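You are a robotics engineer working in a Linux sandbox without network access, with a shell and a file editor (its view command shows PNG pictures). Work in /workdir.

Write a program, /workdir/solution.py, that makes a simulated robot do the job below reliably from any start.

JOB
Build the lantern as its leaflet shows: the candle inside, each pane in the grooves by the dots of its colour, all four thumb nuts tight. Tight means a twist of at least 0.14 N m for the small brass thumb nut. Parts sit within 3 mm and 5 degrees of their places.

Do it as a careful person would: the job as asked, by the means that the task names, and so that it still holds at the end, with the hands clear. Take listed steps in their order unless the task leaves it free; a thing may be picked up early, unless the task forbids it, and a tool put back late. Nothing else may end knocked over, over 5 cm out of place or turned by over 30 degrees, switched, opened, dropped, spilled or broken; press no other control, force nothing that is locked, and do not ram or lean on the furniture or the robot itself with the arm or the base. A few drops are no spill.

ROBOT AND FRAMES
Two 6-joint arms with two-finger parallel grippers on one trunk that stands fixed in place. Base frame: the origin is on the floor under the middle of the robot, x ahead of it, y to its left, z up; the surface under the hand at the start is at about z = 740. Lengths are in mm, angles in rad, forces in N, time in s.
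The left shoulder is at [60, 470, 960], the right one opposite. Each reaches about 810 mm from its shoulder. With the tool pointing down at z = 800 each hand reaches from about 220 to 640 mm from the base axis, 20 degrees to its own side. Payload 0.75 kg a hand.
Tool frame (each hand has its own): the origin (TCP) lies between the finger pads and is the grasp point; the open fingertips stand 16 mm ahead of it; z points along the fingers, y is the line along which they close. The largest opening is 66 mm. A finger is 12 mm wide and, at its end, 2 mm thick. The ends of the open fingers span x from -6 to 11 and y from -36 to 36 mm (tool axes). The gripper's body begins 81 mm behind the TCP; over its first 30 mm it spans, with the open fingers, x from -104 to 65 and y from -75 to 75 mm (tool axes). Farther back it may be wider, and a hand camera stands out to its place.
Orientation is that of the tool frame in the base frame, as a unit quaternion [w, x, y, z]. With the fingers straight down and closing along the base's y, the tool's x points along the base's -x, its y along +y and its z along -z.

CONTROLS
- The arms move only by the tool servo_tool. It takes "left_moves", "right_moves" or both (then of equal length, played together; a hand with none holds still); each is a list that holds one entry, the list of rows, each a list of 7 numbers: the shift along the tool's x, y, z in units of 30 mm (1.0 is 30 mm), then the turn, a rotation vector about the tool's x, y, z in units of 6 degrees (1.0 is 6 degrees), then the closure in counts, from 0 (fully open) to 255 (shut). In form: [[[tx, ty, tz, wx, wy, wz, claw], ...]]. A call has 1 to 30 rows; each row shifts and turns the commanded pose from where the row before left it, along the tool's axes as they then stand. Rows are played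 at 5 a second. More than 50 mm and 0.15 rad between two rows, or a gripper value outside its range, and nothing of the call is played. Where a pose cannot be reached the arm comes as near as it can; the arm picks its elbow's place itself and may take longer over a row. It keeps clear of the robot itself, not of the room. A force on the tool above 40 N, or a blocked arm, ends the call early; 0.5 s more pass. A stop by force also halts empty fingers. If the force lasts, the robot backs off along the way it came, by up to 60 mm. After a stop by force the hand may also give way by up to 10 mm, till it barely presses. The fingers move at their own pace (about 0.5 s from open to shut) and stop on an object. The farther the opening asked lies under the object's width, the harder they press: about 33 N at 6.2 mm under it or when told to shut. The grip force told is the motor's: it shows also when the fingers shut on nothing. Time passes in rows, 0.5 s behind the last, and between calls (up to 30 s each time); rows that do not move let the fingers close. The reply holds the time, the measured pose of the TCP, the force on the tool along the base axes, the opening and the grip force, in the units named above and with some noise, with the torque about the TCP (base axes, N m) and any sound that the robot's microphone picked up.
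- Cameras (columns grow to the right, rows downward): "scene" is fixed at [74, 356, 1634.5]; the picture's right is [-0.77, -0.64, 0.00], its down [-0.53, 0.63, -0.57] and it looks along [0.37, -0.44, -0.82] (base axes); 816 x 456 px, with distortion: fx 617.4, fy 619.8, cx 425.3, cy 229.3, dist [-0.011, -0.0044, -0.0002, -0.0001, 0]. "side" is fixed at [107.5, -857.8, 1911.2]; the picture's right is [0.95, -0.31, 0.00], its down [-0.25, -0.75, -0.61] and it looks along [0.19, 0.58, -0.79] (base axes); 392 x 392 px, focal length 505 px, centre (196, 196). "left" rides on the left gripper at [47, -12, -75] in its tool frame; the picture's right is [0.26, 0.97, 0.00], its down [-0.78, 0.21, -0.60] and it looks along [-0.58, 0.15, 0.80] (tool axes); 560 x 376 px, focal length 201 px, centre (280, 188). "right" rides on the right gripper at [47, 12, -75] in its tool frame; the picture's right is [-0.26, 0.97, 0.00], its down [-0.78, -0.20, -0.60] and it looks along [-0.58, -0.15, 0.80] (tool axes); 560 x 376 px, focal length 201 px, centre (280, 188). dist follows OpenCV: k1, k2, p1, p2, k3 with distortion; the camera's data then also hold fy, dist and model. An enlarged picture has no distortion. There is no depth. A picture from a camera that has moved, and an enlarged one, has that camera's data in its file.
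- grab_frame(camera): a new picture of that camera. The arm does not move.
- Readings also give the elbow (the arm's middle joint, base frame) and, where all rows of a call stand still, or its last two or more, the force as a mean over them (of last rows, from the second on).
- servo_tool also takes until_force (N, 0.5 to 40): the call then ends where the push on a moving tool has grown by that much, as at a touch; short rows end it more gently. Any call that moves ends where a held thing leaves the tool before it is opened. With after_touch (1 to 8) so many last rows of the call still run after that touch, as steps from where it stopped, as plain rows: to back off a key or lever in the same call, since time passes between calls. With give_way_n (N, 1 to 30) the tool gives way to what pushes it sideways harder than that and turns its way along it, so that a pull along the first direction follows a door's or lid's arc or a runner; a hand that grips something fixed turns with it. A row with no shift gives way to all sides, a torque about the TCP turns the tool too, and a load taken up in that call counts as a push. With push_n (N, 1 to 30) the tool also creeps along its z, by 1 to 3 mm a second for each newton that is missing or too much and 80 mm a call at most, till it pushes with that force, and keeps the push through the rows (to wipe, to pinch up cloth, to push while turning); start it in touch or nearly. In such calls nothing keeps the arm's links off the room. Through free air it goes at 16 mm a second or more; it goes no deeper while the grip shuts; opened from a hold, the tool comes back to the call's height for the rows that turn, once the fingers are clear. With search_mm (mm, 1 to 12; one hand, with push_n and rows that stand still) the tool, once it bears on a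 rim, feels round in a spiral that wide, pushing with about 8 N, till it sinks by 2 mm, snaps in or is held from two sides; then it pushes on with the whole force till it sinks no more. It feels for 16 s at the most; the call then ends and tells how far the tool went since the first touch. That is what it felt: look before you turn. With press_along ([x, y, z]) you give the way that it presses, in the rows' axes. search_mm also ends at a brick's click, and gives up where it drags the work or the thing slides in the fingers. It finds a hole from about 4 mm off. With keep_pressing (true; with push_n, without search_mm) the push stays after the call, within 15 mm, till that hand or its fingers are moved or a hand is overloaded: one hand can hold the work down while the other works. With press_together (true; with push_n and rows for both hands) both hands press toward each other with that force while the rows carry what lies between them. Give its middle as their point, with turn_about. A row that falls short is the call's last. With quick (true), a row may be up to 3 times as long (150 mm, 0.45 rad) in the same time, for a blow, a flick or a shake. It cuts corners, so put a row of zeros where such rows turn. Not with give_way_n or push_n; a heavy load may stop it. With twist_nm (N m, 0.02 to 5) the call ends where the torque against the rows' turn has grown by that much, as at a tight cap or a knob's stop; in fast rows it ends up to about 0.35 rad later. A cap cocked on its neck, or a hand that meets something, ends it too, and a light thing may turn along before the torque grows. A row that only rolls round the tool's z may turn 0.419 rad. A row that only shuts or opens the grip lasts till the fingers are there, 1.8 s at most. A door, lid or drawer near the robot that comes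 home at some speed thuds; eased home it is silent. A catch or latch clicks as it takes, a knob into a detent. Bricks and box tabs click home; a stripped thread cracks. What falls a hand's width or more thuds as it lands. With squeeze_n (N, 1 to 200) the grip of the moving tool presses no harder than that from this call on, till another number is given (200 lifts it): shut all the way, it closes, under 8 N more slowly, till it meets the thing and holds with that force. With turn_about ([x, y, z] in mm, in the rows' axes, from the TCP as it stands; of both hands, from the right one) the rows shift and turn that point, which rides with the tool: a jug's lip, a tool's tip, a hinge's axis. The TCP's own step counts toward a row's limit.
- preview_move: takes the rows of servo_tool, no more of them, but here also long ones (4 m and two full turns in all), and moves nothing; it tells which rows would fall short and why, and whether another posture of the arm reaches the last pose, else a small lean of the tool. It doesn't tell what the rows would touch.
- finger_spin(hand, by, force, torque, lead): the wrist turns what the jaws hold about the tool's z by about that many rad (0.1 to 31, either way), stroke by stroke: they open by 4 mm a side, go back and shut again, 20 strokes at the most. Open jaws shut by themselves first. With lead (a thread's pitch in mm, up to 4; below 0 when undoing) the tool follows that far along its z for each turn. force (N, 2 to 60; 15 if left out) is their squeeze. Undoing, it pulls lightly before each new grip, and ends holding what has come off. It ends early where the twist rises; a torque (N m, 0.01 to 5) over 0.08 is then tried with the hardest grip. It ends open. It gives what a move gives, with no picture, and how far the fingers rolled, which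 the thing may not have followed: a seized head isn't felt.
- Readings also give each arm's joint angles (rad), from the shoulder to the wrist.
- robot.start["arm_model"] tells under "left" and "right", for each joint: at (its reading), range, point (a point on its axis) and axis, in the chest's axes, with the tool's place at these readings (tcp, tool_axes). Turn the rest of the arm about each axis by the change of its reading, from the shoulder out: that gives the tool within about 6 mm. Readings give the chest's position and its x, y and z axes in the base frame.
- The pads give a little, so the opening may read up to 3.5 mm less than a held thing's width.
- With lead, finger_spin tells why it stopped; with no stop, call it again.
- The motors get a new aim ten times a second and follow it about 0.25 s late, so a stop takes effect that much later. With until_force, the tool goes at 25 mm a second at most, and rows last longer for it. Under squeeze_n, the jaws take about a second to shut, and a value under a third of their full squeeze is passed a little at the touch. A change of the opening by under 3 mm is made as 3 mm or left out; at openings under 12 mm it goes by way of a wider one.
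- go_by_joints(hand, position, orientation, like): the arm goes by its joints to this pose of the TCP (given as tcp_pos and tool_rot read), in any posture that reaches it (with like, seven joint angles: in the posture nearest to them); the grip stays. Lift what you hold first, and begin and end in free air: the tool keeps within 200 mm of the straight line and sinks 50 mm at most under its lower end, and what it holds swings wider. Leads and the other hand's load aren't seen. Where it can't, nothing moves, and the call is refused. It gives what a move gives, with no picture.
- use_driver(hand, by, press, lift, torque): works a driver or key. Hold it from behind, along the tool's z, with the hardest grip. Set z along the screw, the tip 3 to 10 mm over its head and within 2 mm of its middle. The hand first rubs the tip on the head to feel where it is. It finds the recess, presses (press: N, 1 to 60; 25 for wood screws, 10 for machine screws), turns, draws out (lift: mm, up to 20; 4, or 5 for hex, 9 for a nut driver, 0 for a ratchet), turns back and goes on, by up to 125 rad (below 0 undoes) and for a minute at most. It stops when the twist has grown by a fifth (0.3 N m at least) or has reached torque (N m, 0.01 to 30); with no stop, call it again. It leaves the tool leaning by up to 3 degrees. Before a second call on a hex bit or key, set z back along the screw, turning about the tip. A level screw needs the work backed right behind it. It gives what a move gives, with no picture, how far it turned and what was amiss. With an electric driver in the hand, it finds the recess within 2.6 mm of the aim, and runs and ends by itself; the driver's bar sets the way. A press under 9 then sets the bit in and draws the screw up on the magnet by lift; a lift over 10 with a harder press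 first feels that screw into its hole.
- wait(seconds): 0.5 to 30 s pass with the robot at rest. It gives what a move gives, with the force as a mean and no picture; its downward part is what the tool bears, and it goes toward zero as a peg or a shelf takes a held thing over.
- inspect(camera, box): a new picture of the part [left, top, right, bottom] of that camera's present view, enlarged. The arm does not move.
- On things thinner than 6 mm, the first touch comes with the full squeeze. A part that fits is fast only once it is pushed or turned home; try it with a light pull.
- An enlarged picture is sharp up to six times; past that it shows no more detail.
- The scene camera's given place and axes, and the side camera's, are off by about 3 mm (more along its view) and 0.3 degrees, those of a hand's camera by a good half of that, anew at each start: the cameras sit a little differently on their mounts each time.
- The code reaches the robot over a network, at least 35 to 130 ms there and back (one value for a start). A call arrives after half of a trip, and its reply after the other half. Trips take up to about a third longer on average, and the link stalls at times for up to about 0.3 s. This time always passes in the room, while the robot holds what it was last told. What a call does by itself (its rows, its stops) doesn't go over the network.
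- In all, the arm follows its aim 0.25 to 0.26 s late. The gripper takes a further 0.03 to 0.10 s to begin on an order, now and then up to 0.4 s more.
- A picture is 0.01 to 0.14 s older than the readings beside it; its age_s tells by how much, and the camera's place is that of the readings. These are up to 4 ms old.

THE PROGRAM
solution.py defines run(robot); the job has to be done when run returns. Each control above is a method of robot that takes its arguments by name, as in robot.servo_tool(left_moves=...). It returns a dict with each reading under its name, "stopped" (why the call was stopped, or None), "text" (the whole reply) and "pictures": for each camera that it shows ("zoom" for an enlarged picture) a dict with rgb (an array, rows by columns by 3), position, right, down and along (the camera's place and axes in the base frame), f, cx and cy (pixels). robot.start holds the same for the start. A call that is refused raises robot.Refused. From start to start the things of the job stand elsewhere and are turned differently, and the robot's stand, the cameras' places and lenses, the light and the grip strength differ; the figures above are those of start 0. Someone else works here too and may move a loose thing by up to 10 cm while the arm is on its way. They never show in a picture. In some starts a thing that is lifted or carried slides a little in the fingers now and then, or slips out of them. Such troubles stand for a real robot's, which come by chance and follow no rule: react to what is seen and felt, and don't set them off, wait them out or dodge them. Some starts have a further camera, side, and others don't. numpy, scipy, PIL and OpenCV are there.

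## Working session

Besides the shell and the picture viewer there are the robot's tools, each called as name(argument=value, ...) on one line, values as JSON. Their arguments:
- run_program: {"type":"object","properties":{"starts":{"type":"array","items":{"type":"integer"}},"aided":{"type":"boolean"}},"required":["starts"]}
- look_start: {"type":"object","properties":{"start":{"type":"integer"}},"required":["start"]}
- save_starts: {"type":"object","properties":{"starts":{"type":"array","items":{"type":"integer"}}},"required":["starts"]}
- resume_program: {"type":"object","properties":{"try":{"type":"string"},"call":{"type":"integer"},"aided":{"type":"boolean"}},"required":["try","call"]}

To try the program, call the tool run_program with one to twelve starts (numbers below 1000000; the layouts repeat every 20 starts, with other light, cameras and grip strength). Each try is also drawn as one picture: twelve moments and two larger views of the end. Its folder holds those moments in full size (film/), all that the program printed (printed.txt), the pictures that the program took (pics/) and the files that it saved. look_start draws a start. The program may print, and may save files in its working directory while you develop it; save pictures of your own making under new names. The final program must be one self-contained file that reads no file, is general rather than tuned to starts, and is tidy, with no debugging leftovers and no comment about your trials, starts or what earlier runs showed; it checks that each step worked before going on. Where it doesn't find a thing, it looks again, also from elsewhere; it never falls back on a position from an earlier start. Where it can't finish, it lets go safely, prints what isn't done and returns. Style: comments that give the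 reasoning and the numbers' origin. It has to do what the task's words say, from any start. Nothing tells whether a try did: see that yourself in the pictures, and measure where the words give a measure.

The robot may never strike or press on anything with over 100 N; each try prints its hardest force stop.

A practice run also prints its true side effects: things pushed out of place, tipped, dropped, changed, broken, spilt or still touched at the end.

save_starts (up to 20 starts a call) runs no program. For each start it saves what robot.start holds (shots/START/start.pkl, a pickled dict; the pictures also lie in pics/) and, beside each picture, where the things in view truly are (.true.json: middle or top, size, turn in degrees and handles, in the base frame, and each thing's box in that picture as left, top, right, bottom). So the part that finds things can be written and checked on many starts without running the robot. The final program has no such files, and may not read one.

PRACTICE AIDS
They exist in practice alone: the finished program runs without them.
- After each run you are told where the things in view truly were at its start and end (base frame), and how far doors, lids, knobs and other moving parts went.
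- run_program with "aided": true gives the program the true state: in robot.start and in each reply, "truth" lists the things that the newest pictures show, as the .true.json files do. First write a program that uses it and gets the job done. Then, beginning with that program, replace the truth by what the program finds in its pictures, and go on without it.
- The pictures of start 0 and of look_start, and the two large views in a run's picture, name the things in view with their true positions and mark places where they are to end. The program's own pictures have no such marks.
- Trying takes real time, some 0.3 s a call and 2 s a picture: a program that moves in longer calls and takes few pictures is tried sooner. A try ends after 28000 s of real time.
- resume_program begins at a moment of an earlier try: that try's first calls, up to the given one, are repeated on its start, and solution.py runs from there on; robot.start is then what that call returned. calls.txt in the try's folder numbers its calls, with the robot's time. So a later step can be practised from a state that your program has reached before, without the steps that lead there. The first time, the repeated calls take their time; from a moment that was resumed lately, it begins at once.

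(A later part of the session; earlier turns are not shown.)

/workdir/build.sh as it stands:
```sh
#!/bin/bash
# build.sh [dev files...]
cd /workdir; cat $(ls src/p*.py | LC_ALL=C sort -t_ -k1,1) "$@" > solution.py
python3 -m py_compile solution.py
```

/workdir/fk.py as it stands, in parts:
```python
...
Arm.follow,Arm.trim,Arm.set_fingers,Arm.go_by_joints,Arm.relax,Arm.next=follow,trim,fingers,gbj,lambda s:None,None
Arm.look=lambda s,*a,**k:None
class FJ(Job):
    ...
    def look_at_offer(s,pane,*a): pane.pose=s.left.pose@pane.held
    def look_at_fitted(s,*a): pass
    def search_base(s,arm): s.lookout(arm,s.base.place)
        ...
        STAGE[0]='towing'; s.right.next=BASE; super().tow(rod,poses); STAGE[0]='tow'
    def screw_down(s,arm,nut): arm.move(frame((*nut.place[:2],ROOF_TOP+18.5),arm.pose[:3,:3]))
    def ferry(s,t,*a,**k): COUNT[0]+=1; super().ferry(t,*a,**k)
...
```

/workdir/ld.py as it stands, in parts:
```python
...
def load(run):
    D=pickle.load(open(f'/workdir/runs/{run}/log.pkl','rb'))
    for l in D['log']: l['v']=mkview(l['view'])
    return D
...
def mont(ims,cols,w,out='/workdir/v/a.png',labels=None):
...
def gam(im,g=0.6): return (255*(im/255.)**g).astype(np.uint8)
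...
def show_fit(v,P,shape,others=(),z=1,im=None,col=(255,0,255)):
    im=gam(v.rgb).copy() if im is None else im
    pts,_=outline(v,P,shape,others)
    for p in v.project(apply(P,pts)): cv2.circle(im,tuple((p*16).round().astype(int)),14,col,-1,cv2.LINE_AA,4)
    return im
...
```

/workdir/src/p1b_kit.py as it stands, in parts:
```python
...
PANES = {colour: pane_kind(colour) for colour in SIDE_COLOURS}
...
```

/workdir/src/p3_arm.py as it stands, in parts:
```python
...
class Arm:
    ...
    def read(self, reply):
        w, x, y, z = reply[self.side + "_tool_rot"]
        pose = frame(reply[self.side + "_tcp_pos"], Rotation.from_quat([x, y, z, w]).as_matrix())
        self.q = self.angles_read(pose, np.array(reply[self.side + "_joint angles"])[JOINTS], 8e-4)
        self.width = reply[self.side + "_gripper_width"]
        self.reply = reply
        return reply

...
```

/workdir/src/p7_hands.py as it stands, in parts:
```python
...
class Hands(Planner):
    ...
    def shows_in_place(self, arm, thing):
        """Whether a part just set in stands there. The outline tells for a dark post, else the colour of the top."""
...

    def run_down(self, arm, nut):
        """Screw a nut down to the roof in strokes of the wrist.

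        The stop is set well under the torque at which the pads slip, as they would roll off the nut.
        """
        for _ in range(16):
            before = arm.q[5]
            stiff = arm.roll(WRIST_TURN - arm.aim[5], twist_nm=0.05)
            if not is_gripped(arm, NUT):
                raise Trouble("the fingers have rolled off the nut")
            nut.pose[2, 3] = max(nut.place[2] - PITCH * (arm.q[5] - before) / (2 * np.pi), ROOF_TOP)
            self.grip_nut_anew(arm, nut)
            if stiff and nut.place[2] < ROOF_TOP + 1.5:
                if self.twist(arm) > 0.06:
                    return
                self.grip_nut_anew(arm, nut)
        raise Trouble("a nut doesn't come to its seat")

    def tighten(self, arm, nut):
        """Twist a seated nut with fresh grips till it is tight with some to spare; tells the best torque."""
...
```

```bash
cd /workdir && cat src/p3_arm.py && cat src/dev.py src/e6.py
```

```text
# ----------------------------------------------------------------------------
# The arms
# ----------------------------------------------------------------------------

JOINTS = [0, 1, 3, 4, 5, 6]     # the readings list a third joint that never moves
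FULL_OPENING = 66.0
WRIST_TO_TCP = 200.0
FULL_STRETCH = 603.0
# A joint that has slid stops this far off its aim (reading less aim), first
# when it turned forwards, then backwards. These are only starting values; each
# arm learns its own. The shoulder's are for a wrist 450 mm out.
USUAL_LAG = np.array([[-4, 1, -2, -3, -3, -5], [4, 41, 12, 3, 3, 5]]) * 1e-3
# A sticking joint lands about this far from where it is sent.
LANDING_SCATTER = np.array([1.2, 3.0, 2.5, 3.5, 3.5, 3.5]) * 1e-3
JOINT_SETS = [list(s) for n in range(1, 7) for s in itertools.combinations(range(6), n)]


class Arm:
    """One arm: its calibrated model, and moves that allow for its friction.

    q holds the motors' angles as read, aim those last ordered. The true pose
    follows from q, the joints' zero errors and how the shoulder sits on the trunk.
    """

    def __init__(self, robot, side):
        self.robot, self.side = robot, side
        self.sign = 1 if side == "left" else -1
        model = robot.start["arm_model"][side]
        chest = np.array(robot.start["chest position"]).round()
        self.rest = np.array(model["at"])[JOINTS]
        self.limits = np.array(model["range"])[JOINTS]
        self.pivots = np.array(model["point"])[JOINTS] + chest
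        self.axes = unit(np.array(model["axis"])[JOINTS])
        axes = Rotation.from_matrix(np.array(model["tool_axes"]).T).as_matrix()
        self.rest_pose = frame(np.array(model["tcp"]) + chest, axes)
        self.given_mount = inverse(self.rest_pose) @ camera_pose(robot.start["pictures"][side])
        self.errors = np.zeros(18)  # six each for the joints' zeros, the shoulder and the camera's mount
        self.lag = USUAL_LAG.copy()
        self.q = self.rest.copy()
        self.aim, self.aim_known = self.rest.copy(), False
        self.opening = FULL_OPENING
        self.thing = None           # what it holds
        self.read(robot.start)

    # --- model ---

    def chain(self, q):
        """The tool's pose by the maker's model, and its Jacobian."""
        pose, axes, pivots = np.eye(4), [], []
        for axis, pivot, angle in zip(self.axes, self.pivots, q - self.rest):
            axes.append(pose[:3, :3] @ axis)
            pivots.append(apply(pose, pivot))
            rotation = turn(axis * angle)
            pose = pose @ frame(pivot - rotation @ pivot, rotation)
        pose = pose @ self.rest_pose
        return pose, np.vstack([np.cross(axes, pose[:3, 3] - np.array(pivots)).T, np.array(axes).T])

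    @property
    def seat(self):
        return nudged(frame(self.pivots[1]), self.errors[6:12]) @ frame(-self.pivots[1])

    def pose_at(self, q):
        return self.seat @ self.chain(q + self.errors[:6])[0]

    @property
    def pose(self):
        return self.pose_at(self.q)

    @property
    def mount(self):
        return nudged(self.given_mount, self.errors[12:])

    @property
    def shoulder(self):
        return self.pivots[1] + self.errors[6:9]

    def angles_for(self, pose, bend=None, stretch=596.0):
        """Motor angles for a true pose, or None where it is out of reach.

        bend is the sign of the wrist's pitch. The stretched arm is 606 mm
        long from shoulder to wrist; close to that it can't be steered. Within
        120 mm of the waist's axis the wrist would meet the arm's own foot.
        Plans ask for less stretch than moves, and get more room at the other limits too.
        """
        bend = bend or np.sign(self.q[4])
        shoulder, elbow, wrist = self.pivots[1], self.pivots[2], self.pivots[4]
        change = inverse(self.seat) @ pose @ inverse(self.rest_pose)
        goal = apply(change, wrist) - shoulder
        upper, fore = elbow - shoulder, wrist - elbow
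        if norm(goal) > stretch or norm(goal[:2]) < 120:
            return None
        d = np.zeros(6)
        d[0] = angle_about(self.axes[0], wrist - shoulder, goal)
        cosine = (goal @ goal - upper @ upper - fore @ fore) / (2 * norm(upper) * norm(fore))
        d[2] = np.arccos(cosine) - angle_about(self.axes[2], upper, fore)
        swing, fold = turn(self.axes[0] * d[0]), turn(self.axes[2] * d[2])
        d[1] = angle_about(self.axes[1], upper + fold @ fore, swing.T @ goal)
        left_over = (swing @ turn(self.axes[1] * d[1]) @ fold).T @ change[:3, :3]
        roll, pitch, spin = self.axes[3:]
        along = left_over @ spin
        d[4] = (bend * np.arccos(np.clip(roll @ along, -1, 1))
                - angle_about(pitch, roll, spin))
        d[3] = angle_about(roll, turn(pitch * d[4]) @ spin, along)
        d[5] = turn_vector((turn(roll * d[3]) @ turn(pitch * d[4])).T @ left_over) @ spin
        q = wrapped(self.rest + d - self.errors[:6])
        room, gap = (0.12, 7) if stretch < FULL_STRETCH else (0.05, 0)
        inside = (q > self.limits[:, 0] + room) & (q < self.limits[:, 1] - room)
        # With a straight wrist the two roll joints line up and can't be told apart.
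        return q if inside.all() and abs(q[4]) > 0.2 and self.gap_to_trunk(q, pose) > gap else None

    def gap_to_trunk(self, q, pose):
        """How near the hand is to the robot's own stand: truly, or as the uncalibrated robot reckons."""
        if pose[0, 3] > 450 or pose[2, 3] > 1000:
            return np.inf
        points = np.vstack([apply(pose, HAND_POINTS), apply(self.chain(q)[0], HAND_POINTS)])
        points = points[points[:, 0] < 190]
        return min(solid.distance(points).min(initial=np.inf) for solid in TRUNK)

    def drawn_in(self, pose):
        """The pose, shifted towards the shoulder where the arm is too short for it."""
        wrist = apply(pose, (0, 0, -WRIST_TO_TCP)) - self.shoulder
        too_far = max(norm(wrist[:2]) - np.sqrt((FULL_STRETCH - 1) ** 2 - wrist[2] ** 2), 0)
        return frame(-unit(wrist * FLAT) * too_far) @ pose

    def angles_read(self, pose, near, turn_noise):
        """Motor angles from a reported pose, which is finer than the joint readings."""
        weight = np.r_[np.full(3, 1 / 0.05), np.full(3, 1 / turn_noise)]
        q = near.copy()
        for _ in range(3):
            now, jacobian = self.chain(q)
            miss = np.r_[pose[:3, 3] - now[:3, 3], turn_vector(pose[:3, :3] @ now[:3, :3].T)]
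            q += np.linalg.lstsq(np.vstack([jacobian * weight[:, None], np.eye(6) / 0.002]),
                                 np.r_[miss * weight, (near - q) / 0.002], rcond=None)[0]
        return q

    # --- talking to the robot ---

    def read(self, reply):
        w, x, y, z = reply[self.side + "_tool_rot"]
        pose = frame(reply[self.side + "_tcp_pos"], Rotation.from_quat([x, y, z, w]).as_matrix())
        self.q = self.angles_read(pose, np.array(reply[self.side + "_joint angles"])[JOINTS], 8e-4)
        self.width = reply[self.side + "_gripper_width"]
        self.reply = reply
        return reply

    def send(self, aims, **options):
        """Play motor aims, one a row, split where a step is too long for a row."""
        rows, last = [], self.chain(self.aim)[0]
        for aim in aims:
            step = inverse(last) @ self.chain(aim)[0]
            parts = int(max(norm(step[:3, 3]) / 44, norm(turn_vector(step)) / 0.137)) + 1
            for k in range(1, parts + 1):
                pose = self.chain(self.aim + (aim - self.aim) * k / parts)[0]
                step, last = inverse(last) @ pose, pose
                rows.append(np.r_[step[:3, 3], turn_vector(step)])
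            self.aim = aim
        for first in range(0, len(rows), 30):
            if stop := self.play(rows[first:first + 30], **options):
                raise Trouble(f"the {self.side} arm's move ended early: {stop}")

    def play(self, rows, **options):
        """Play rows with the present opening; tells why they were stopped, if they were."""
        closure = 255 * (1 - self.opening / FULL_OPENING)
        moves = [[float(value) for value in (*row[:3] / 30, *row[3:] / np.radians(6), closure)] for row in rows]
        stop = self.read(self.robot.servo_tool(**{self.side + "_moves": [moves]}, **options))["stopped"]
        if stop:    # the robot then aims at about where the tool is
            self.aim, self.aim_known = self.q.copy(), False
        return stop

    def roll(self, angle, row=0.4, **options):
        """Turn the last joint alone, in rows of the given length; tells why it was stopped, if it was."""
        count = max(int(np.ceil(abs(angle) / row)), 1)
        self.aim = self.aim + np.eye(6)[5] * angle
        return self.play([np.eye(6)[5] * angle / count] * count, **options)

    def wrist_torque(self):
        """The last motor's torque, forwards. The robot gives it in the axes of its uncalibrated model."""
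        return -self.chain(self.q)[0][:3, 2] @ self.reply[self.side + "_ft_torque"]

    def easy_aim(self, q):
        """The aim that neither pushes nor pulls, so that friction holds every joint where it is."""
        return q - self.lag.mean(axis=0) * self.load(q)

    def relax(self):
        self.send([self.easy_aim(self.q)] * 2)

    def go_by_joints(self, q):
        """A free-air move that may change the wrist's posture; it also makes the aim known."""
        aim = self.easy_aim(q)
        pose = self.chain(aim)[0]
        x, y, z, w = map(float, Rotation.from_matrix(pose[:3, :3]).as_quat())
        self.read(self.robot.go_by_joints(
            hand=self.side, position=[float(v) for v in pose[:3, 3]], orientation=[w, x, y, z],
            like=[float(v) for v in np.insert(aim, 2, 0)]))
        self.aim, self.aim_known = (self.q.copy(), False) if self.reply["stopped"] else (aim, True)

    # --- moves ---

    def load(self, q):
        """The shoulder's sag and friction grow with how far out the hand is."""
        out = norm((self.chain(q)[0][:3, 3] - self.pivots[1])[:2])
        return np.array([1, out / 450, 1, 1, 1, 1])

    def follow(self, path, learn=True, **options):
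        """Run along motor angles, leading each joint by the lag of its direction."""
        if path is None or any(q is None for q in path):
            raise Trouble(f"the {self.side} arm can't reach that far")
        aims, aim, at = [], self.easy_aim(self.q), self.q.copy()
        backwards, moved = np.zeros(6, int), np.zeros(6, bool)
        for q in path:
            moves = abs(q - at) > 0.002
            backwards[moves] = (q < at)[moves]
            lead = self.lag[backwards, range(6)] * self.load(q)
            moved |= moves
            at[moves] = q[moves]
            aim = np.where(moved, q - lead, aim)
            aims.append(aim)
        before = self.q
        self.send(aims, **options)
        if learn:
            self.learn(moved & (abs(self.q - before) > 0.003), backwards, 0.5)

    def learn(self, joints, backwards, rate):
        seen = (self.q - self.aim) / self.load(self.q)
        for j in np.flatnonzero(joints):
            self.lag[backwards[j], j] += rate * (seen[j] - self.lag[backwards[j], j])

    def move(self, goal, speed=150.0, **options):
        """Along a straight line, eased at both ends."""
        start = self.pose
        rows = max(norm(goal[:3, 3] - start[:3, 3]) / (speed / 5),
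                   norm(turn_vector(goal[:3, :3] @ start[:3, :3].T)) / 0.11)
        path = [self.angles_for(self.drawn_in(between(start, goal, share)), None, FULL_STRETCH) for share in eased(rows)]
        if not is_smooth(path) or norm((self.drawn_in(goal) - goal)[:3, 3]) > 6:
            raise Trouble(f"the {self.side} arm can't reach {goal[:3, 3].round()}")
        self.follow(path + path[-1:], **options)

    def swing(self, a, b, speed=220.0):
        """Motor angles along an even turn of all joints."""
        way = norm(self.pose_at(b)[:3, 3] - self.pose_at(a)[:3, 3])
        rows = max(way / (speed / 5), abs(b - a)[:5].max() / 0.12, abs(b - a)[5] / 0.135)
        return [a + share * (b - a) for share in eased(rows)]

    def swing_to(self, q):
        self.follow(self.swing(self.q, q) + [q])

    def column(self, pose, shift, bend, row=32):
        """Motor angles from a pose along a mostly upward shift, or None."""
        shares = [0, *eased(norm(shift) / row)] if norm(shift) > 1 else [0]
        path = [self.angles_for(self.drawn_in(frame(share * shift) @ pose), bend, FULL_STRETCH) for share in shares]
        return path if is_smooth(path) else None

    def miss(self, goal, tip):
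        """How far a point riding with the tool, and the tool's turn, are from the goal."""
        pose = self.pose
        return np.r_[apply(goal, tip) - apply(pose, tip),
                     turn_vector(goal[:3, :3] @ pose[:3, :3].T)]

    def trim(self, goal, tip=(0, 0, 0), across=1.0, height=1.5, lean_deg=0.8, yaw_deg=0.8, tries=14):
        """Bring the tip within the given tolerances of its goal; tells whether it got there.

        Every joint that is moved lands a little off, so each try moves just
        the set of joints that promises the smallest miss; friction holds the rest.
        """
        weight = 1 / np.r_[across, across, height, np.radians([lean_deg, lean_deg, yaw_deg])]
        for _ in range(tries):
            miss = self.miss(goal, tip) * weight
            if max(norm(miss[:2]), abs(miss[2]), norm(miss[3:5]), abs(miss[5])) < 1:
                return True
            pose, jacobian = self.chain(self.q + self.errors[:6])
            jacobian[:3] += np.cross(jacobian[3:].T, pose[:3, :3] @ tip).T
            jacobian *= weight[:, None]
            scatter = (norm(jacobian.T) * LANDING_SCATTER) ** 2
            options = []
            for joints in JOINT_SETS:
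                columns = jacobian[:, joints]
                step = np.linalg.solve(columns.T @ columns + np.eye(len(joints)) * 50, columns.T @ miss)
                cost = norm(miss - columns @ step) ** 2 + 0.5 * scatter[joints].sum()
                options.append((cost, joints, step))
            _, joints, step = min(options, key=lambda option: option[0])
            change = np.zeros(6)
            change[joints] = step
            self.creep(change)
        return False

    def creep(self, change):
        """One small step of some joints. One that still sticks is led harder next time."""
        moves, backwards, before = change != 0, (change < 0).astype(int), self.q
        lead = self.lag[backwards, range(6)] * self.load(self.q)
        aim = np.where(moves, self.q + change - lead, self.easy_aim(self.q))
        self.send([aim, aim])
        slid = (self.q - before) * np.sign(change) > 0.001
        self.learn(moves & slid, backwards, 0.6)
        for j in np.flatnonzero(moves & ~slid):
            self.lag[backwards[j], j] -= np.sign(change[j]) * np.clip(abs(change[j]), 0.002, 0.006)

    def set_fingers(self, opening):
        self.opening = min(opening, FULL_OPENING)
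        self.send([self.aim] * 2)

    # --- camera ---

    def look(self, points=None, margin=1.15):
        """A picture from the hand, enlarged to take in the given points."""
        given = self.robot.start["pictures"][self.side]
        box = None
        if points is not None:
            box = View(given, self.pose @ self.mount).box_round(points, margin)
        if box is None:
            picture = self.robot.grab_frame(camera=self.side)["pictures"][self.side]
        else:
            picture = self.robot.inspect(camera=self.side, box=box)["pictures"]["zoom"]
        self.q = self.angles_read(camera_pose(picture) @ inverse(self.given_mount), self.q, 1e-4)
        return View(picture, self.pose @ self.mount, self)


def is_smooth(path):
    return all(q is not None for q in path) and not (abs(np.diff(path, axis=0)) > 0.6).any()


def eased(rows):
    """Shares of a way for about so many full-speed rows, with a soft start and end."""
    count = int(np.ceil(rows)) + (2 if rows > 2 else 0) or 1
    speeds = np.minimum(np.minimum(np.arange(count) + 1, count - np.arange(count)), 3)
    return np.cumsum(speeds) / speeds.sum()


# ---- dev only ----
import pickle, time, traceback
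np.set_printoptions(precision=2, suppress=True, linewidth=220)
LOG=[]; TAG=['']; NOTE=open('note.txt','w'); ROB=[None]; CALLS=[0]
def note(*a): print(f'[{CALLS[0]}|{len(LOG)-1}]',*a,file=NOTE,flush=True)
_look=Arm.look
def look_logged(self,*a,**k):
    v=_look(self,*a,**k); d=dict(v.__dict__); d['rgb']=cv2.imencode('.png',d['rgb'])[1]
    LOG.append(dict(tag=TAG[0],view=d,mount=self.mount,clock=self.reply['clock'],call=CALLS[0])); return v
Arm.look=look_logged
_spot,_fo,_fd=spot,fit_outline,fit_dots
def spot(kind,view,middle,half,*a,**k):
    r=_spot(kind,view,middle,half,*a,**k)
    if r[0][0]>.1: LOG[-1].setdefault('spots',[]).append((kind.name,half,r))
    return r
def fit_outline(view,pose,kind,spread,pivot=None,others=()):
    r=_fo(view,pose,kind,spread,pivot,others); LOG[-1].setdefault('fits',[]).append((kind.name,pose,spread,pivot,r)); return r
def fit_dots(view,pose,dots,*a,**k):
    r=_fd(view,pose,dots,*a,**k); LOG[-1].setdefault('dots',[]).append((len(dots),pose,r)); return r
class Counting:
    def __init__(s,r): s.r=r; s.start=r.start; s.Refused=r.Refused; s.truth={}
    def __getattr__(s,n):
        f=getattr(s.r,n)
        def g(**k):
            CALLS[0]+=1; r=f(**k)
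            if r.get('truth'): s.truth=r['truth']
            odd=[l for l in r['text'].split('\n') if not l.startswith(('left_','right_','chest','clock','right joints allow','left joints allow','stops so far'))]
            if odd and n not in('inspect','grab_frame'): note('!!',n,odd)
            return r
        return g
def dump(b,**k):
    pickle.dump(dict(log=LOG,errors={a.side:a.errors for a in b.arms},things=[(t.kind.name,t.pose) for t in b.things],**k),open('log.pkl','wb'))
def rel(P): return np.r_[P[:3,3],np.degrees(turn_vector(P))].round(1)
KN={k.name:k for k in KINDS+[BASE]}
def checkpoint(b,name):
    st=dict(call=CALLS[0],things=[(t.kind.name,t.pose,t.held,t.fitted,t.done) for t in b.things],job=dict(lost=b.lost,first_stand=b.first_stand,within_reach=b.within_reach),holders=[([k.name for k in KINDS if k.holder is h][0],p) for h,p in b.holders],
        table=b.table and (b.table[0][0].points,b.table[0][1]),arms=[dict({k:v for k,v in a.__dict__.items() if k not in('robot','reply','thing')},thing=a.thing and b.things.index(a.thing)) for a in b.arms],
        pics={s:dict(b.robot.start['pictures'][s],rgb=None) for s in('left','right')})
    pickle.dump(st,open(f'ck_{name}.pkl','wb')); note('== checkpoint',name,'clock',max(a.reply['clock'] for a in b.arms))
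def restore(robot,st):
    b=Job.__new__(Job); r=b.robot=Counting(robot); CALLS[0]=st['call']; now=r.start
    r.start=dict(now,pictures={s:dict(p,rgb=np.zeros((376,560,3),np.uint8)) for s,p in st['pics'].items()})
    b.things=[]
    for n,p,h,f,d in st['things']: t=Thing(KN[n],p); t.held,t.fitted,t.done=h,f,d; b.things.append(t)
    b.holders=[(KN[n].holder,p) for n,p in st['holders']]; b.__dict__.update(st['job'])
    b.table=st['table'] and [(Solid(corners(st['table'][0].min(0),st['table'][0].max(0))),st['table'][1])]
    b.arms=[]
    for d in st['arms']:
        a=Arm.__new__(Arm); a.__dict__.update(d); a.robot=r; a.thing=None if d['thing'] is None else b.things[d['thing']]; a.reply={'clock':0}; a.aim_known=d.get('aim_known',True); b.arms.append(a)
    b.left,b.right=b.arms
    return b
def traced(cls,name,show):
    f=getattr(cls,name)
    def g(self,*a,**k):
        r=f(self,*a,**k); note(name,show(self,r,*a,**k)); return r
    setattr(cls,name,g)
def last_share():
    l=LOG[-1]; return [round(float(f[-1][1]),2) for f in l.get('fits',[])]+[int(d[-1][1]) for d in l.get('dots',[])][:4]
traced(Bench,'look_again',lambda s,r,arm,t:f'{t.kind.name} {t.place[:2].round(1)} moved {r:.1f} {last_share()}')
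traced(Hands,'look_at_base',lambda s,r,arm:f'{rel(r)} {last_share()}')
def upr(h): return np.degrees(np.arctan2(h[:2,2],-h[2,2])).round(1)
traced(Hands,'look_at_load',lambda s,r,arm:f'{arm.thing.kind.name} at {apply(arm.thing.held,UP*arm.thing.kind.hold[0]).round(1)} foot {arm.thing.held[:3,3].round(1)} lean {upr(arm.thing.held)} w {arm.width} {last_share()}')
_trim=Arm.trim
def trim_logged(s,goal,tip=(0,0,0),**k):
    c=CALLS[0]; f=lambda:(s.miss(goal,tip)*[1,1,1,57,57,57]).round(1); m=f(); r=_trim(s,goal,tip,**k); note('trim',m,'->',f(),CALLS[0]-c,r); return r
Arm.trim=trim_logged
traced(Hands,'height_over',lambda s,r,arm,seated:f'{r:.1f} off {rel(inverse(seated)@arm.pose@arm.thing.held)} F {arm.reply[arm.side+"_ft_force"]}')
traced(Hands,'look_at_roof',lambda s,r,arm:f'{rel(r)} {last_share()}')
traced(Hands,'twist',lambda s,r,arm:f'{r:.3f} w {arm.width} grip {arm.reply["right_grip_force"]}')
traced(Hands,'grip_nut_anew',lambda s,r,arm,nut:f'{nut.place.round(1)} in hand {apply(inverse(arm.pose),nut.place).round(1)} w {arm.width} {last_share()}')
traced(Planner,'plan_ferry',lambda s,r,t,*a,**k:f'{t.kind.name} {t.place[:2].round()} {r[0].side} {np.degrees(lean_of(r[1]@frame(axes=POINTING_DOWN))):.0f} {r[2][:2,3]}')
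traced(Planner,'plan_tow',lambda s,r,*a:[(rod,rel(p[-1])[[0,1,5]]) for rod,p in r])
traced(Planner,'plan_hand_over',lambda s,r,p:f'{rel(r[0]@p.held)} {rel(r[1])} {rel(r[2])}')
traced(Hands,'shows_in_place',lambda s,r,arm,t,*a:f'{t.kind.name} {r} {last_share()}')
traced(Hands,'tighten',lambda s,r,*a:f'{r:.3f}')
traced(Hands,'search_base',lambda s,r,arm:f'{rel(s.base.pose)} {last_share()}')
traced(Arm,'roll',lambda s,r,a,**k:f'{a:.2f} q {s.q[5]:.2f} T {s.wrist_torque():.3f} {bool(r)}')
traced(Job,'calibrate',lambda s,r:f'{r:.2f} {np.degrees(s.left.errors[:6]).round(1)} {np.degrees(s.right.errors[:6]).round(1)}')
traced(Bench,'survey',lambda s,r,*a:[(t.kind.name[:3],*t.place[:2].round().astype(int).tolist()) for t in s.things])
STEP=[0]; STOP=[99]
class Halt(BaseException): pass
def guarded(name):
    f=getattr(Job,name)
    def g(b,*a):
        STEP[0]+=1; TAG[0]=f'{STEP[0]}'+(name if name!='advance' else 'cal' if not b.things else 'survey' if b.missing() else 'tow' if not b.within_reach else b.unfinished()[0].name.split()[0])
        try: f(b,*a)
        except Exception as e:
            note('TROUBLE',TAG[0],repr(e)[:200],' '.join(x.name for x in traceback.extract_tb(e.__traceback__) if x.name!='g')); raise
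        if name=='advance':
            checkpoint(b,TAG[0]); STOP[0]-=1
            if STOP[0]<=0: raise Halt
    setattr(Job,name,g)
for n in('advance','recover','withdraw'): guarded(n)
_Job=Job; _run=run
def run(robot):
    global Job
    if robot.start['clock']>1:
        b=restore(robot,pickle.loads(base64.b64decode(STATE))); STOP[0]=COUNT; STEP[0]=int(''.join(c for c in AFTER if c.isdigit()))
        for a in b.arms:
            if a.side+'_tcp_pos' in robot.start: a.read(robot.start)
    else: b=Job(Counting(robot))
    Job=lambda r:b
    try: _run(b.robot)
    except Halt: print('halted')
    finally: dump(b)
```

```bash
cd /workdir && python3 - <<'E'
s=open('fk.py').read()
s=s.replace("def look_at_fitted(s,*a): pass","def shows_in_place(s,*a): return True\n    def tighten(s,*a): return .2")
s=s.replace("def screw_down(","def run_down(")
s=s.replace("Arm.look=lambda","Arm.roll=lambda s,*a,**k:None\nArm.look=lambda")
open('fk.py','w').write(s)
E
head -20 tp.py; ./build.sh src/dev.py src/e6.py; (timeout 300 python3 fk.py 8 &  timeout 300 python3 fk.py 11; wait); awk -F'[][|]' '$2>=495 && $2<=545' runs/025_start40/note.txt | cut -c1-220
```

```text
from ld import *
import time
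class Fake:
    def __init__(s,n): s.start=pickle.load(open(f'/workdir/shots/{n}/start.pkl','rb'))
def add(b,k,p):
    b.things.append(Thing(k,p)); b.holders+=[(k.holder,p)]*bool(k.holder)
def world(n,cls=None):
    b=(cls or Planner)(Fake(n)); L=layout(n)
    for k,ps in L.items():
        for p in ps: add(b,k,p)
    front=min(apply(p,s.points)[:,0].min() for s,p in b.obstacles())
    add(b,LEAFLET,upright(max(front+275,max(t.place[0] for t in b.all_of(POST))+50),L[BASE][0][1,3],TABLE)); 
    b.table=b.find_table(); return b
A nut is as tight as the fingers get it; the wrist reads 0.20 N m.
A nut is as tight as the fingers get it; the wrist reads 0.20 N m.
A nut is as tight as the fingers get it; the wrist reads 0.20 N m.
A nut is as tight as the fingers get it; the wrist reads 0.20 N m.
8 ok ferries 6 sim 768 cpu 19 {}
A nut is as tight as the fingers get it; the wrist reads 0.20 N m.
A nut is as tight as the fingers get it; the wrist reads 0.20 N m.
A nut is as tight as the fingers get it; the wrist reads 0.20 N m.
A nut is as tight as the fingers get it; the wrist reads 0.20 N m.
11 ok ferries 4 sim 742 cpu 28 {}
[498|144] look_at_load red pane at [11.7  0.   0.5] foot [13.4 -0.2 93.5] lean [-1.1  0.1] w 1.8 [0.72]
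[501|145] look_at_base [367.7 -82.1 762.4   0.1  -0.  138.5] [64, 14, 0, 0, 11, 0, 0, 14, 0, 0, 0, 0, 0, 11, 0, 0, 0, 0, 0]
[502|146] look_at_load red pane at [11.9  0.1  1. ] foot [13.8 -0.7 93.9] lean [-1.2  0.5] w 1.8 [0.85]
[517|146] trim [ -3.    0.6 -12.4  -0.4   0.9   0.4] -> [-1.1  0.1  1.1 -0.2  0.6  0. ] 14 False
[518|147] look_at_base [368.3 -83.  762.2   0.1  -0.  137.3] [74, 26, 0, 0, 74, 0, 0, 0, 0, 0, 0, 0, 0, 28, 0, 0, 0, 0, 0]
[519|148] look_at_load red pane at [12.7  0.4 -1.4] foot [ 4.2  1.8 91.2] lean [ 5.2 -0.8] w 1.8 [0.72]
[533|148] trim [-9.1  3.8 -2.1  3.1  6.4  1.5] -> [ 0.5 -0.4 -0.7 -0.   0.5  0.1] 14 False
[534|149] look_at_base [368.3 -84.2 762.3   0.2   0.1 136.2] [64, 13, 64, 64, 64, 0, 0, 0, 0, 0, 0, 0, 0, 6, 0, 0, 0, 0, 0]
[535|150] look_at_load red pane at [11.7  0.2 -1.6] foot [-1.5  2.1 90.4] lean [ 8.2 -1.2] w 1.8 [0.74]
[542|150] trim [-3.8  2.  -0.7  1.7  3.  -1.2] -> [-0.3  0.3 -0.4  0.4  0.1 -0.1] 7 True
[543|151] look_at_base [368.5 -85.2 762.3   0.1   0.2 135.4] [46, 9, 0, 0, 0, 0, 0, 9, 0, 0, 0, 0, 0, 11, 0, 0, 0, 0, 0]
[544|152] look_at_load red pane at [10.1  0.1 -1.3] foot [-6.1  2.2 90.2] lean [10.  -1.3] w 2.1 [0.73]
```

```bash
cd /workdir && cat src/p1b_kit.py | sed -n 1,152p | cut -c1-160; awk -F'[][|]' '$2>=545 && $2<=580' runs/025_start40/note.txt | cut -c1-200; cat ld.py | head -40
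```

```text
# ----------------------------------------------------------------------------
# The kit, as measured in enlarged pictures
# ----------------------------------------------------------------------------

TABLE = 740.0
BASE_TOP = TABLE + 22
ROD_TOP = TABLE + 144
HOLDER_TOP = TABLE + 26
RODS = np.array([(47, 47, 0), (-47, 47, 0), (-47, -47, 0), (47, -47, 0)], float)
SIDE_COLOURS = ("yellow", "blue", "green", "red")   # at the base's +x, +y, -x and -y
POST_LENGTH, PANE_HEIGHT, ROOF_PLATE = 108.0, 103.0, 10.0
POCKET = 4.0            # depth of those for the posts and the candle
POST_TOP = BASE_TOP - POCKET + POST_LENGTH
ROOF_TOP = POST_TOP + ROOF_PLATE
NUT_START = 4.0         # a nut meets its thread this far over the roof, six turns from its seat
PITCH = 0.7
TIGHT = 0.14            # N m, from the job


def four_ways(points):
    """The points, and the same turned by one, two and three right angles."""
    return np.vstack([np.asarray(points, float) @ about_z(k * np.pi / 2).T for k in range(4)])


def border_dots():
    """125 gold dots, evenly spread along a square of 126 mm with 3 mm corners."""
    straight, dots = 120, []
    quarter = straight + 1.5 * np.pi
    for k in range(125):
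        side, way = divmod(k * 4 * quarter / 125, quarter)
        arc = max(way - straight, 0) / 3
        spot = (60 + 3 * np.cos(arc), min(way, straight) - 60 + 3 * np.sin(arc), 1.2)
        dots.append(about_z(side * np.pi / 2) @ spot)
    return dots


# A dot is (x, y, radius). SIDE_DOTS has the eight coloured ones of each side of the base.
SIDE_DOTS = four_ways([(35, 0, 5.2)] + [(55.5, 9.5 * k, 5 - 0.65 * abs(k))
                                        for k in range(-3, 4)]).reshape(4, 8, 3)
BASE_DOTS = np.vstack([circle(25.5, 1.5, 28), *SIDE_DOTS, border_dots()])
TEAL_DOTS = circle(38, 6.3, 16)[1::2]
ROOF_DOTS = np.vstack([TEAL_DOTS] + [circle(out, radius, 8) for out, radius in
                                     ((23.6, 5.0), (36.2, 2.2), (41.6, 3.0), (47.2, 2.1))])
FLAT = (1, 1, 0)


def post_marks():
    """Edges inside a post's outline, as (point, direction, normal of the face it is on)."""
    marks = [((9, y, z), UP, (1, 0, 0)) for y in (-1.85, 1.85) for z in np.linspace(8, 100, 16)]
    marks += [(point, np.cross(UP, point), UP) for point in circle(2.9, POST_LENGTH - 1.3, 24)[:6]]
    return four_ways(np.reshape(marks, (-1, 3))).reshape(-1, 3, 3)


def block(x, y, bottom, top, at=(0, 0, 0)):
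    """A box of the given half widths."""
    return Solid(corners((-x, -y, bottom), (x, y, top)) + at)


def drum(radius, bottom, top):
    return Solid(np.vstack([circle(radius * 1.04, z, 12) for z in (bottom, top)]))


@dataclass(eq=False)
class Kind:
    """A kind of part. It is measured by its painted dots if it has them, else by its outline."""
    name: str
    count: int
    level: float            # height of its frame's origin as it is laid out
    period: float           # the turn after which it looks the same; 0 if it is round
    shape: np.ndarray       # points whose hull is its outline
    solids: list            # what the hands keep clear of
    cues: list              # colours, each with points of the part that show it
    score: float = 0.22     # least score of its cues, and least share of its outline that must show:
    share: float = 0.5      # each lies between what true parts and chance patterns reach
    width: float = 0.0      # where it is gripped
    hold: tuple = (0, 0)    # the height of the gripped point, and how far ahead of the TCP that lies
    holder: Solid = None    # the piece of holder that it stands in
    dots: np.ndarray = None
    marks: np.ndarray = None


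def pane_kind(colour):
    return Kind(
        f"{colour} pane", 1, TABLE + 6, np.pi, width=3.0, hold=(93, 0),
        shape=np.vstack([corners((-41, -1.5, 2.5), (41, 1.5, 100.5)),
                         corners((-39.5, -1.2, 0), (39.5, 1.2, PANE_HEIGHT))]),
        solids=[block(41, 1.5, 0, PANE_HEIGHT)], holder=block(50, 25, -6, 20),
        cues=[(colour, [(x, 0, 100) for x in range(-38, 39, 19)]),
              (colour, [(x, 0, z) for x in (-37, 37) for z in (50, 70, 88)]),
              ("no " + colour, [(x, 0, 110) for x in range(-44, 45, 22)] + [(-47, 0, 100), (47, 0, 100)])])


PANES = {colour: pane_kind(colour) for colour in SIDE_COLOURS}
# The frames of the base and the roof lie in their painted faces, all others at the part's foot.
BASE = Kind(
    "base", 1, BASE_TOP, 2 * np.pi, width=5.0, hold=(45, 4), dots=BASE_DOTS,
    shape=corners((-66, -66, -22), (66, 66, 0)),
    solids=[block(66, 66, -22, 0)] + [block(2.5, 2.5, 0, ROD_TOP - BASE_TOP, rod) for rod in RODS],
    cues=[*zip(SIDE_COLOURS, SIDE_DOTS * FLAT), ("black", four_ways([(10, 10, 0), (38, 22, 0)]))])
ROOF = Kind(
    "roof", 1, TABLE + ROOF_PLATE, np.pi / 2, score=0.12, width=24.0, hold=(8, 12), dots=ROOF_DOTS,
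    shape=corners((-66, -66, -ROOF_PLATE), (66, 66, 0)),
    solids=[block(66, 66, -ROOF_PLATE, 0), drum(12, 0, 28)],
    cues=[("teal", np.vstack([TEAL_DOTS * 0.88, TEAL_DOTS * 1.12]) * FLAT),
          ("black", four_ways([(56, 56, 0), (56, 38, 0), (38, 56, 0)]))])
POST = Kind(
    "post", 4, TABLE + 6, np.pi / 2, share=0.6, width=18.0, hold=(78, 0), marks=post_marks(),
    shape=np.vstack([corners((-9, -9, 2.5), (9, 9, 105.5)), corners((-8.3, -8.3, 0), (8.3, 8.3, POST_LENGTH))]),
    solids=[block(9, 9, 0, POST_LENGTH)], holder=block(33, 33, -6, 20),
    cues=[("brown", four_ways([(6, 6, 106)])), ("brown", four_ways([(6, 6, 26), (6, 6, 66)])),
          ("no brown", four_ways([(15, 9, 112), (15, -9, 112)])), ("no brown", four_ways([(17, 12, 21), (17, -12, 21)]))])
NUT = Kind(
    "nut", 4, TABLE, 0, score=0.58, share=0.3, width=20.0, hold=(5.5, 13),
    shape=turned_shape((9.9, 0), (9.9, 10.7), (7.5, 13.3), (4.5, 15.2), (1, 16)),
    solids=[drum(10, 0, 16)],
    cues=[("brass", np.vstack([circle(7, 8, 8), circle(3, 8, 4)])), *[("no brass", circle(17, 8, 12))] * 2])
CANDLE = Kind(
    "candle", 1, TABLE, 0, score=0.55, share=0.38, width=38.0, hold=(13, 12),
    shape=turned_shape((19, 0), (19, 23.3), (18.3, 24)),
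    solids=[drum(19, 0, 23), block(4, 4, 23, 42)],
    cues=[("white", circle(15, 22, 12)), *[("no white", circle(31, 14, 12))] * 2])
# Of the leaflet only the foot's line is looked for. The sheet leans back by over 25 degrees.
LEAFLET = Kind(
    "leaflet", 1, TABLE, 2 * np.pi, score=0.55, shape=None,
    solids=[Solid(np.vstack([corners((0, -350, 0), (200, 350, 0)), corners((130, -350, 280), (200, 350, 280))]))],
    cues=[("white", [(2, y, 5) for y in range(-120, 121, 20)]),
          ("no white", [(-5, y, 0) for y in range(-120, 121, 20)]),
          ("white", [(x, y, 2.5 * x) for x in (15, 30) for y in (-100, 0, 100)])])
KINDS = [ROOF, *PANES.values(), POST, CANDLE, NUT, LEAFLET]     # what is looked for beside the base


# ----------------------------------------------------------------------------
# The gripper, in the tool's frame, as seen by the other hand's camera
# ----------------------------------------------------------------------------

FINGER = Solid(np.vstack([corners((-6, 0, 16), (9, 2, 16)), corners((-29, 3, -45), (29, 29, -45)),
                          corners((-22, 3, -73), (22, 29, -73))]))
PALM = [Solid(corners(low, high)) for low, high in (
    ((-25, -78, -97), (25, 78, -73)),       # rail
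    ((20, -26, -93), (66, 26, -70)),        # camera
    ((-120, -32, -140), (30, 32, -96)),     # motor and rear bracket
    ((-45, -45, -240), (45, 45, -140)))]    # wrist
HAND_POINTS = np.vstack([solid.points for solid in PALM] + [FINGER.points + (0, 26, 0), FINGER.points - (0, 55, 0)])
# The plate that the arms stand on, and their feet, as preview_move reports them.
TRUNK = [block(180, 650, 700, 836), block(167, 110, 836, 900, (0, 470, 0)), block(167, 110, 836, 900, (0, -470, 0))]
MIRRORED = np.diag([1.0, -1, 1, 1])


def fingers_at(tool, opening):
    return [(FINGER, tool @ side @ frame((0, opening / 2, 0))) for side in (np.eye(4), MIRRORED)]


[546|152] trim [-3.8  2.4  0.3  1.7  1.5 -1.4] -> [ 0.5 -0.3 -1.2  0.6 -0.4 -0.3] 2 True
[546|152] height_over 111.1 off [  0.5  -0.6 111.1   0.1   0.2   0.3] F [-2.7, -2.9, 1.3]
[547|152] height_over 103.0 off [  0.7   0.4 102.9   0.9   0.1   0.3] F [-8.2, -8.0, 3.1]
[549|153] look_at_base [368.5 -88.1 762.8   0.2   0.1 132.9] [0, 13, 2, 55, 55, 0, 0, 0, 0, 0, 0, 0, 11, 11, 0, 0, 0, 0, 0]
[550|154] look_at_load red pane at [10.2 -0.  -1.9] foot [-8.3  3.1 89.2] lean [11.5 -2. ] w 2.1 [0.75]
[559|154] trim [ 1.3  0.3  2.2  0.2 -0.5  0.2] -> [-0.1 -0.  -0.5  0.2 -0.7  0.1] 8 True
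[560|155] look_at_base [368.8 -91.9 762.4   0.1   0.2 129.8] [2, 9, 2, 42, 42, 0, 0, 0, 0, 0, 0, 0, 0, 5, 0, 0, 0, 0, 0]
[561|156] look_at_load red pane at [12.8 -0.1 -0.3] foot [-21.1   1.   86.3] lean [21.4 -0.7] w 1.8 [0.87]
[574|156] trim [-6.6  5.9 -1.1  8.4  5.  -4.5] -> [-0.4  0.1 -1.3  0.5 -0.3 -0.2] 13 True
[575|157] look_at_base [368.7 -91.9 762.5   0.1   0.2 129.8] [34, 22, 0, 0, 3, 0, 0, 22, 0, 0, 0, 0, 0, 3, 0, 0, 0, 0, 0]
[576|158] look_at_load red pane at [14.1  0.   1.4] foot [-23.3   0.1  86.5] lean [23.7 -0.1] w 1.8 [0.94]
import pickle,glob,sys
exec(''.join(open(f).read() for f in sorted(glob.glob('/workdir/src/p*.py'),key=lambda f:f.split('_')[0])))
np.set_printoptions(precision=2,suppress=True,linewidth=200)
def mkview(d):
    v=View.__new__(View); v.__dict__.update(d)
    if v.rgb.ndim<3: v.rgb=cv2.imdecode(v.rgb,1)
    return v
def load(run):
    D=pickle.load(open(f'/workdir/runs/{run}/log.pkl','rb'))
    for l in D['log']: l['v']=mkview(l['view'])
    return D
def tagged(D,tag): return [l['v'] for l in D['log'] if l['tag']==tag]
def mont(ims,cols,w,out='/workdir/v/a.png',labels=None):
    o=[]
    for i,im in enumerate(ims):
        if im.ndim==2: im=np.dstack([np.clip(im*255 if im.max()<=1.001 else im,0,255).astype(np.uint8)]*3)
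        h=int(round(im.shape[0]*w/im.shape[1]))
        im=cv2.resize(np.ascontiguousarray(im[...,::-1]),(w,h),interpolation=cv2.INTER_AREA if w<im.shape[1] else cv2.INTER_CUBIC)
        cv2.putText(im,str(labels[i] if labels else i),(4,14),0,0.5,(0,255,255),1); o.append(im)
    H=max(i.shape[0] for i in o); o=[np.pad(i,((0,H-i.shape[0]),(0,0),(0,0))) for i in o]
    while len(o)%cols: o.append(np.zeros_like(o[0]))
    cv2.imwrite(out,np.vstack([np.hstack(o[k:k+cols]) for k in range(0,len(o),cols)]))
def gam(im,g=0.6): return (255*(im/255.)**g).astype(np.uint8)
def tru(D,name):
    return [upright(*t['centre'],np.radians(t['yaw'])) for t in D['start']['truth'] if name in t['name'] and 'holder' not in t['name'].replace(name,'')]
def grid(flat,half,scale,step=10,col=(255,0,255)):
    im=np.ascontiguousarray(flat); ov=im.copy()
    for k in np.arange(-int(half/step)*step,half+.1,step):
        p=int(round((k+half)*scale)); cv2.line(ov,(p,0),(p,im.shape[0]),col,1); cv2.line(ov,(0,p),(im.shape[1],p),col,1)
    im=cv2.addWeighted(im,.65,ov,.35,0)
    for k in np.arange(-int(half/step)*step,half+.1,step):
        p=int(round((k+half)*scale)); cv2.putText(im,'%g'%k,(p-8,im.shape[0]-4),0,.38,(0,255,0),1); cv2.putText(im,'%g'%k,(0,p+4),0,.38,(0,255,0),1)
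    return im
def draw(v,segs,col=(255,0,255),im=None,z=1):
    im=cv2.resize(v.rgb,None,fx=z,fy=z,interpolation=cv2.INTER_CUBIC) if im is None else im
    for s in segs:
        p=((v.project(s)+.5)*z-.5)*16
        cv2.polylines(im,[p.round().astype(np.int32)],False,col,1,cv2.LINE_AA,4)
    return im
def show_fit(v,P,shape,others=(),z=1,im=None,col=(255,0,255)):
```

```bash
cd /workdir && python3 - <<'E'
from ld import *
D=load('025_start40'); L=D['log']
ids=[144,145,146,147,148,150,154,156,158]
mont([gam(L[i]['v'].rgb) for i in ids],3,500,labels=ids)
E
```

```text
(no output)
```

View /workdir/v/a.png

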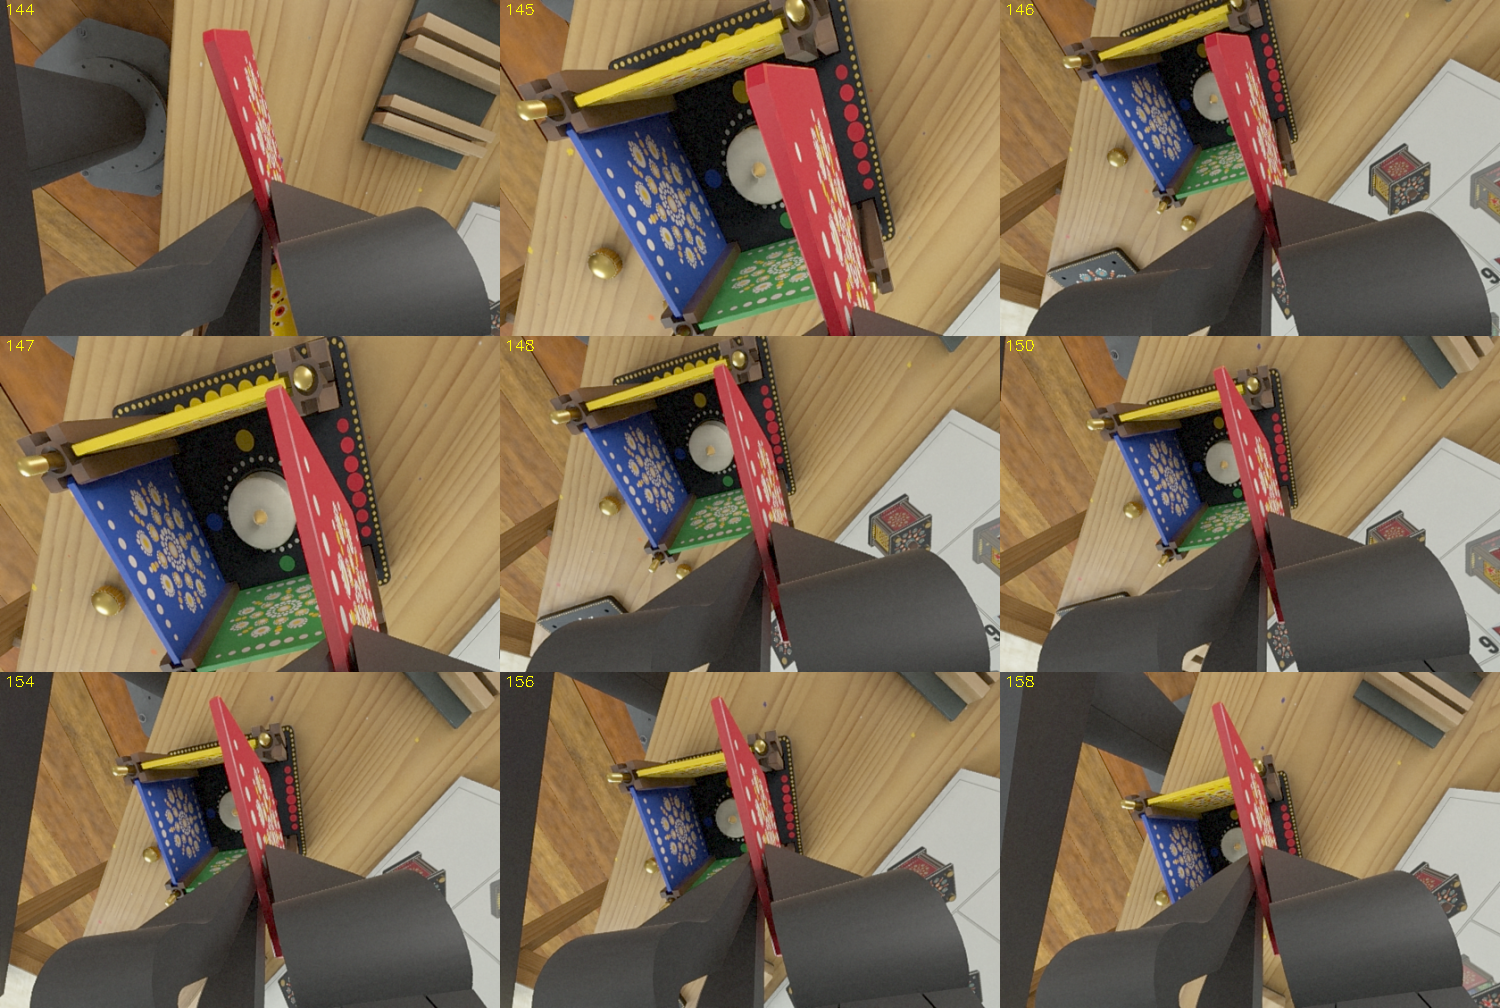

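```bash
cd /workdir && cat t1.py && python3 - <<'E'
from t1 import *
D=load('025_start40'); L=D['log']
ids=[146,148,150,154]
ims=[]
for i in ids:
    v=L[i]['v']; f=L[i]['fits'][-1]; P=f[-1][0]
    im=show_fit(v,P,PANES['red'].shape,z=2.5,im=cv2.resize(gam(v.rgb),None,fx=2.5,fy=2.5,interpolation=cv2.INTER_CUBIC),col=(0,255,255))
    ims.append(im[0:750,450:950])
mont(ims,4,400,labels=ids)
E
```

```text
from ld import *
def fitim(l,k=-1):
    v=l['v']; n,pose,spread,pivot,r=l['fits'][k]; kind={x.name:x for x in KINDS}[n]
    im=show_fit(v,pose,kind,col=(0,255,0)); return show_fit(v,r[0],kind,im=im)
if __name__=='__main__':
    D=load('025_start41'); L=D['log']; ims=[fitim(L[i]) for i in (249,250)]
    D=load('025_start44'); L=D['log']; ims+=[fitim(L[i]) for i in (143,144,146,148,150,153,157)]
    mont(ims,3,500,labels=[249,250,143,144,146,148,150,153,157])Traceback (most recent call last):
  File "<stdin>", line 7, in <module>
  File "/workdir/ld.py", line 42, in show_fit
    pts,_=outline(v,P,shape,others)
          ~~~~~~~^^^^^^^^^^^^^^^^^^
  File "<string>", line 487, in outline
  File "<string>", line 52, in apply
ValueError: matmul: Input operand 1 has a mismatch in its core dimension 0, with gufunc signature (n?,k),(k,m?)->(n?,m?) (size 3 is different from 2)
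```

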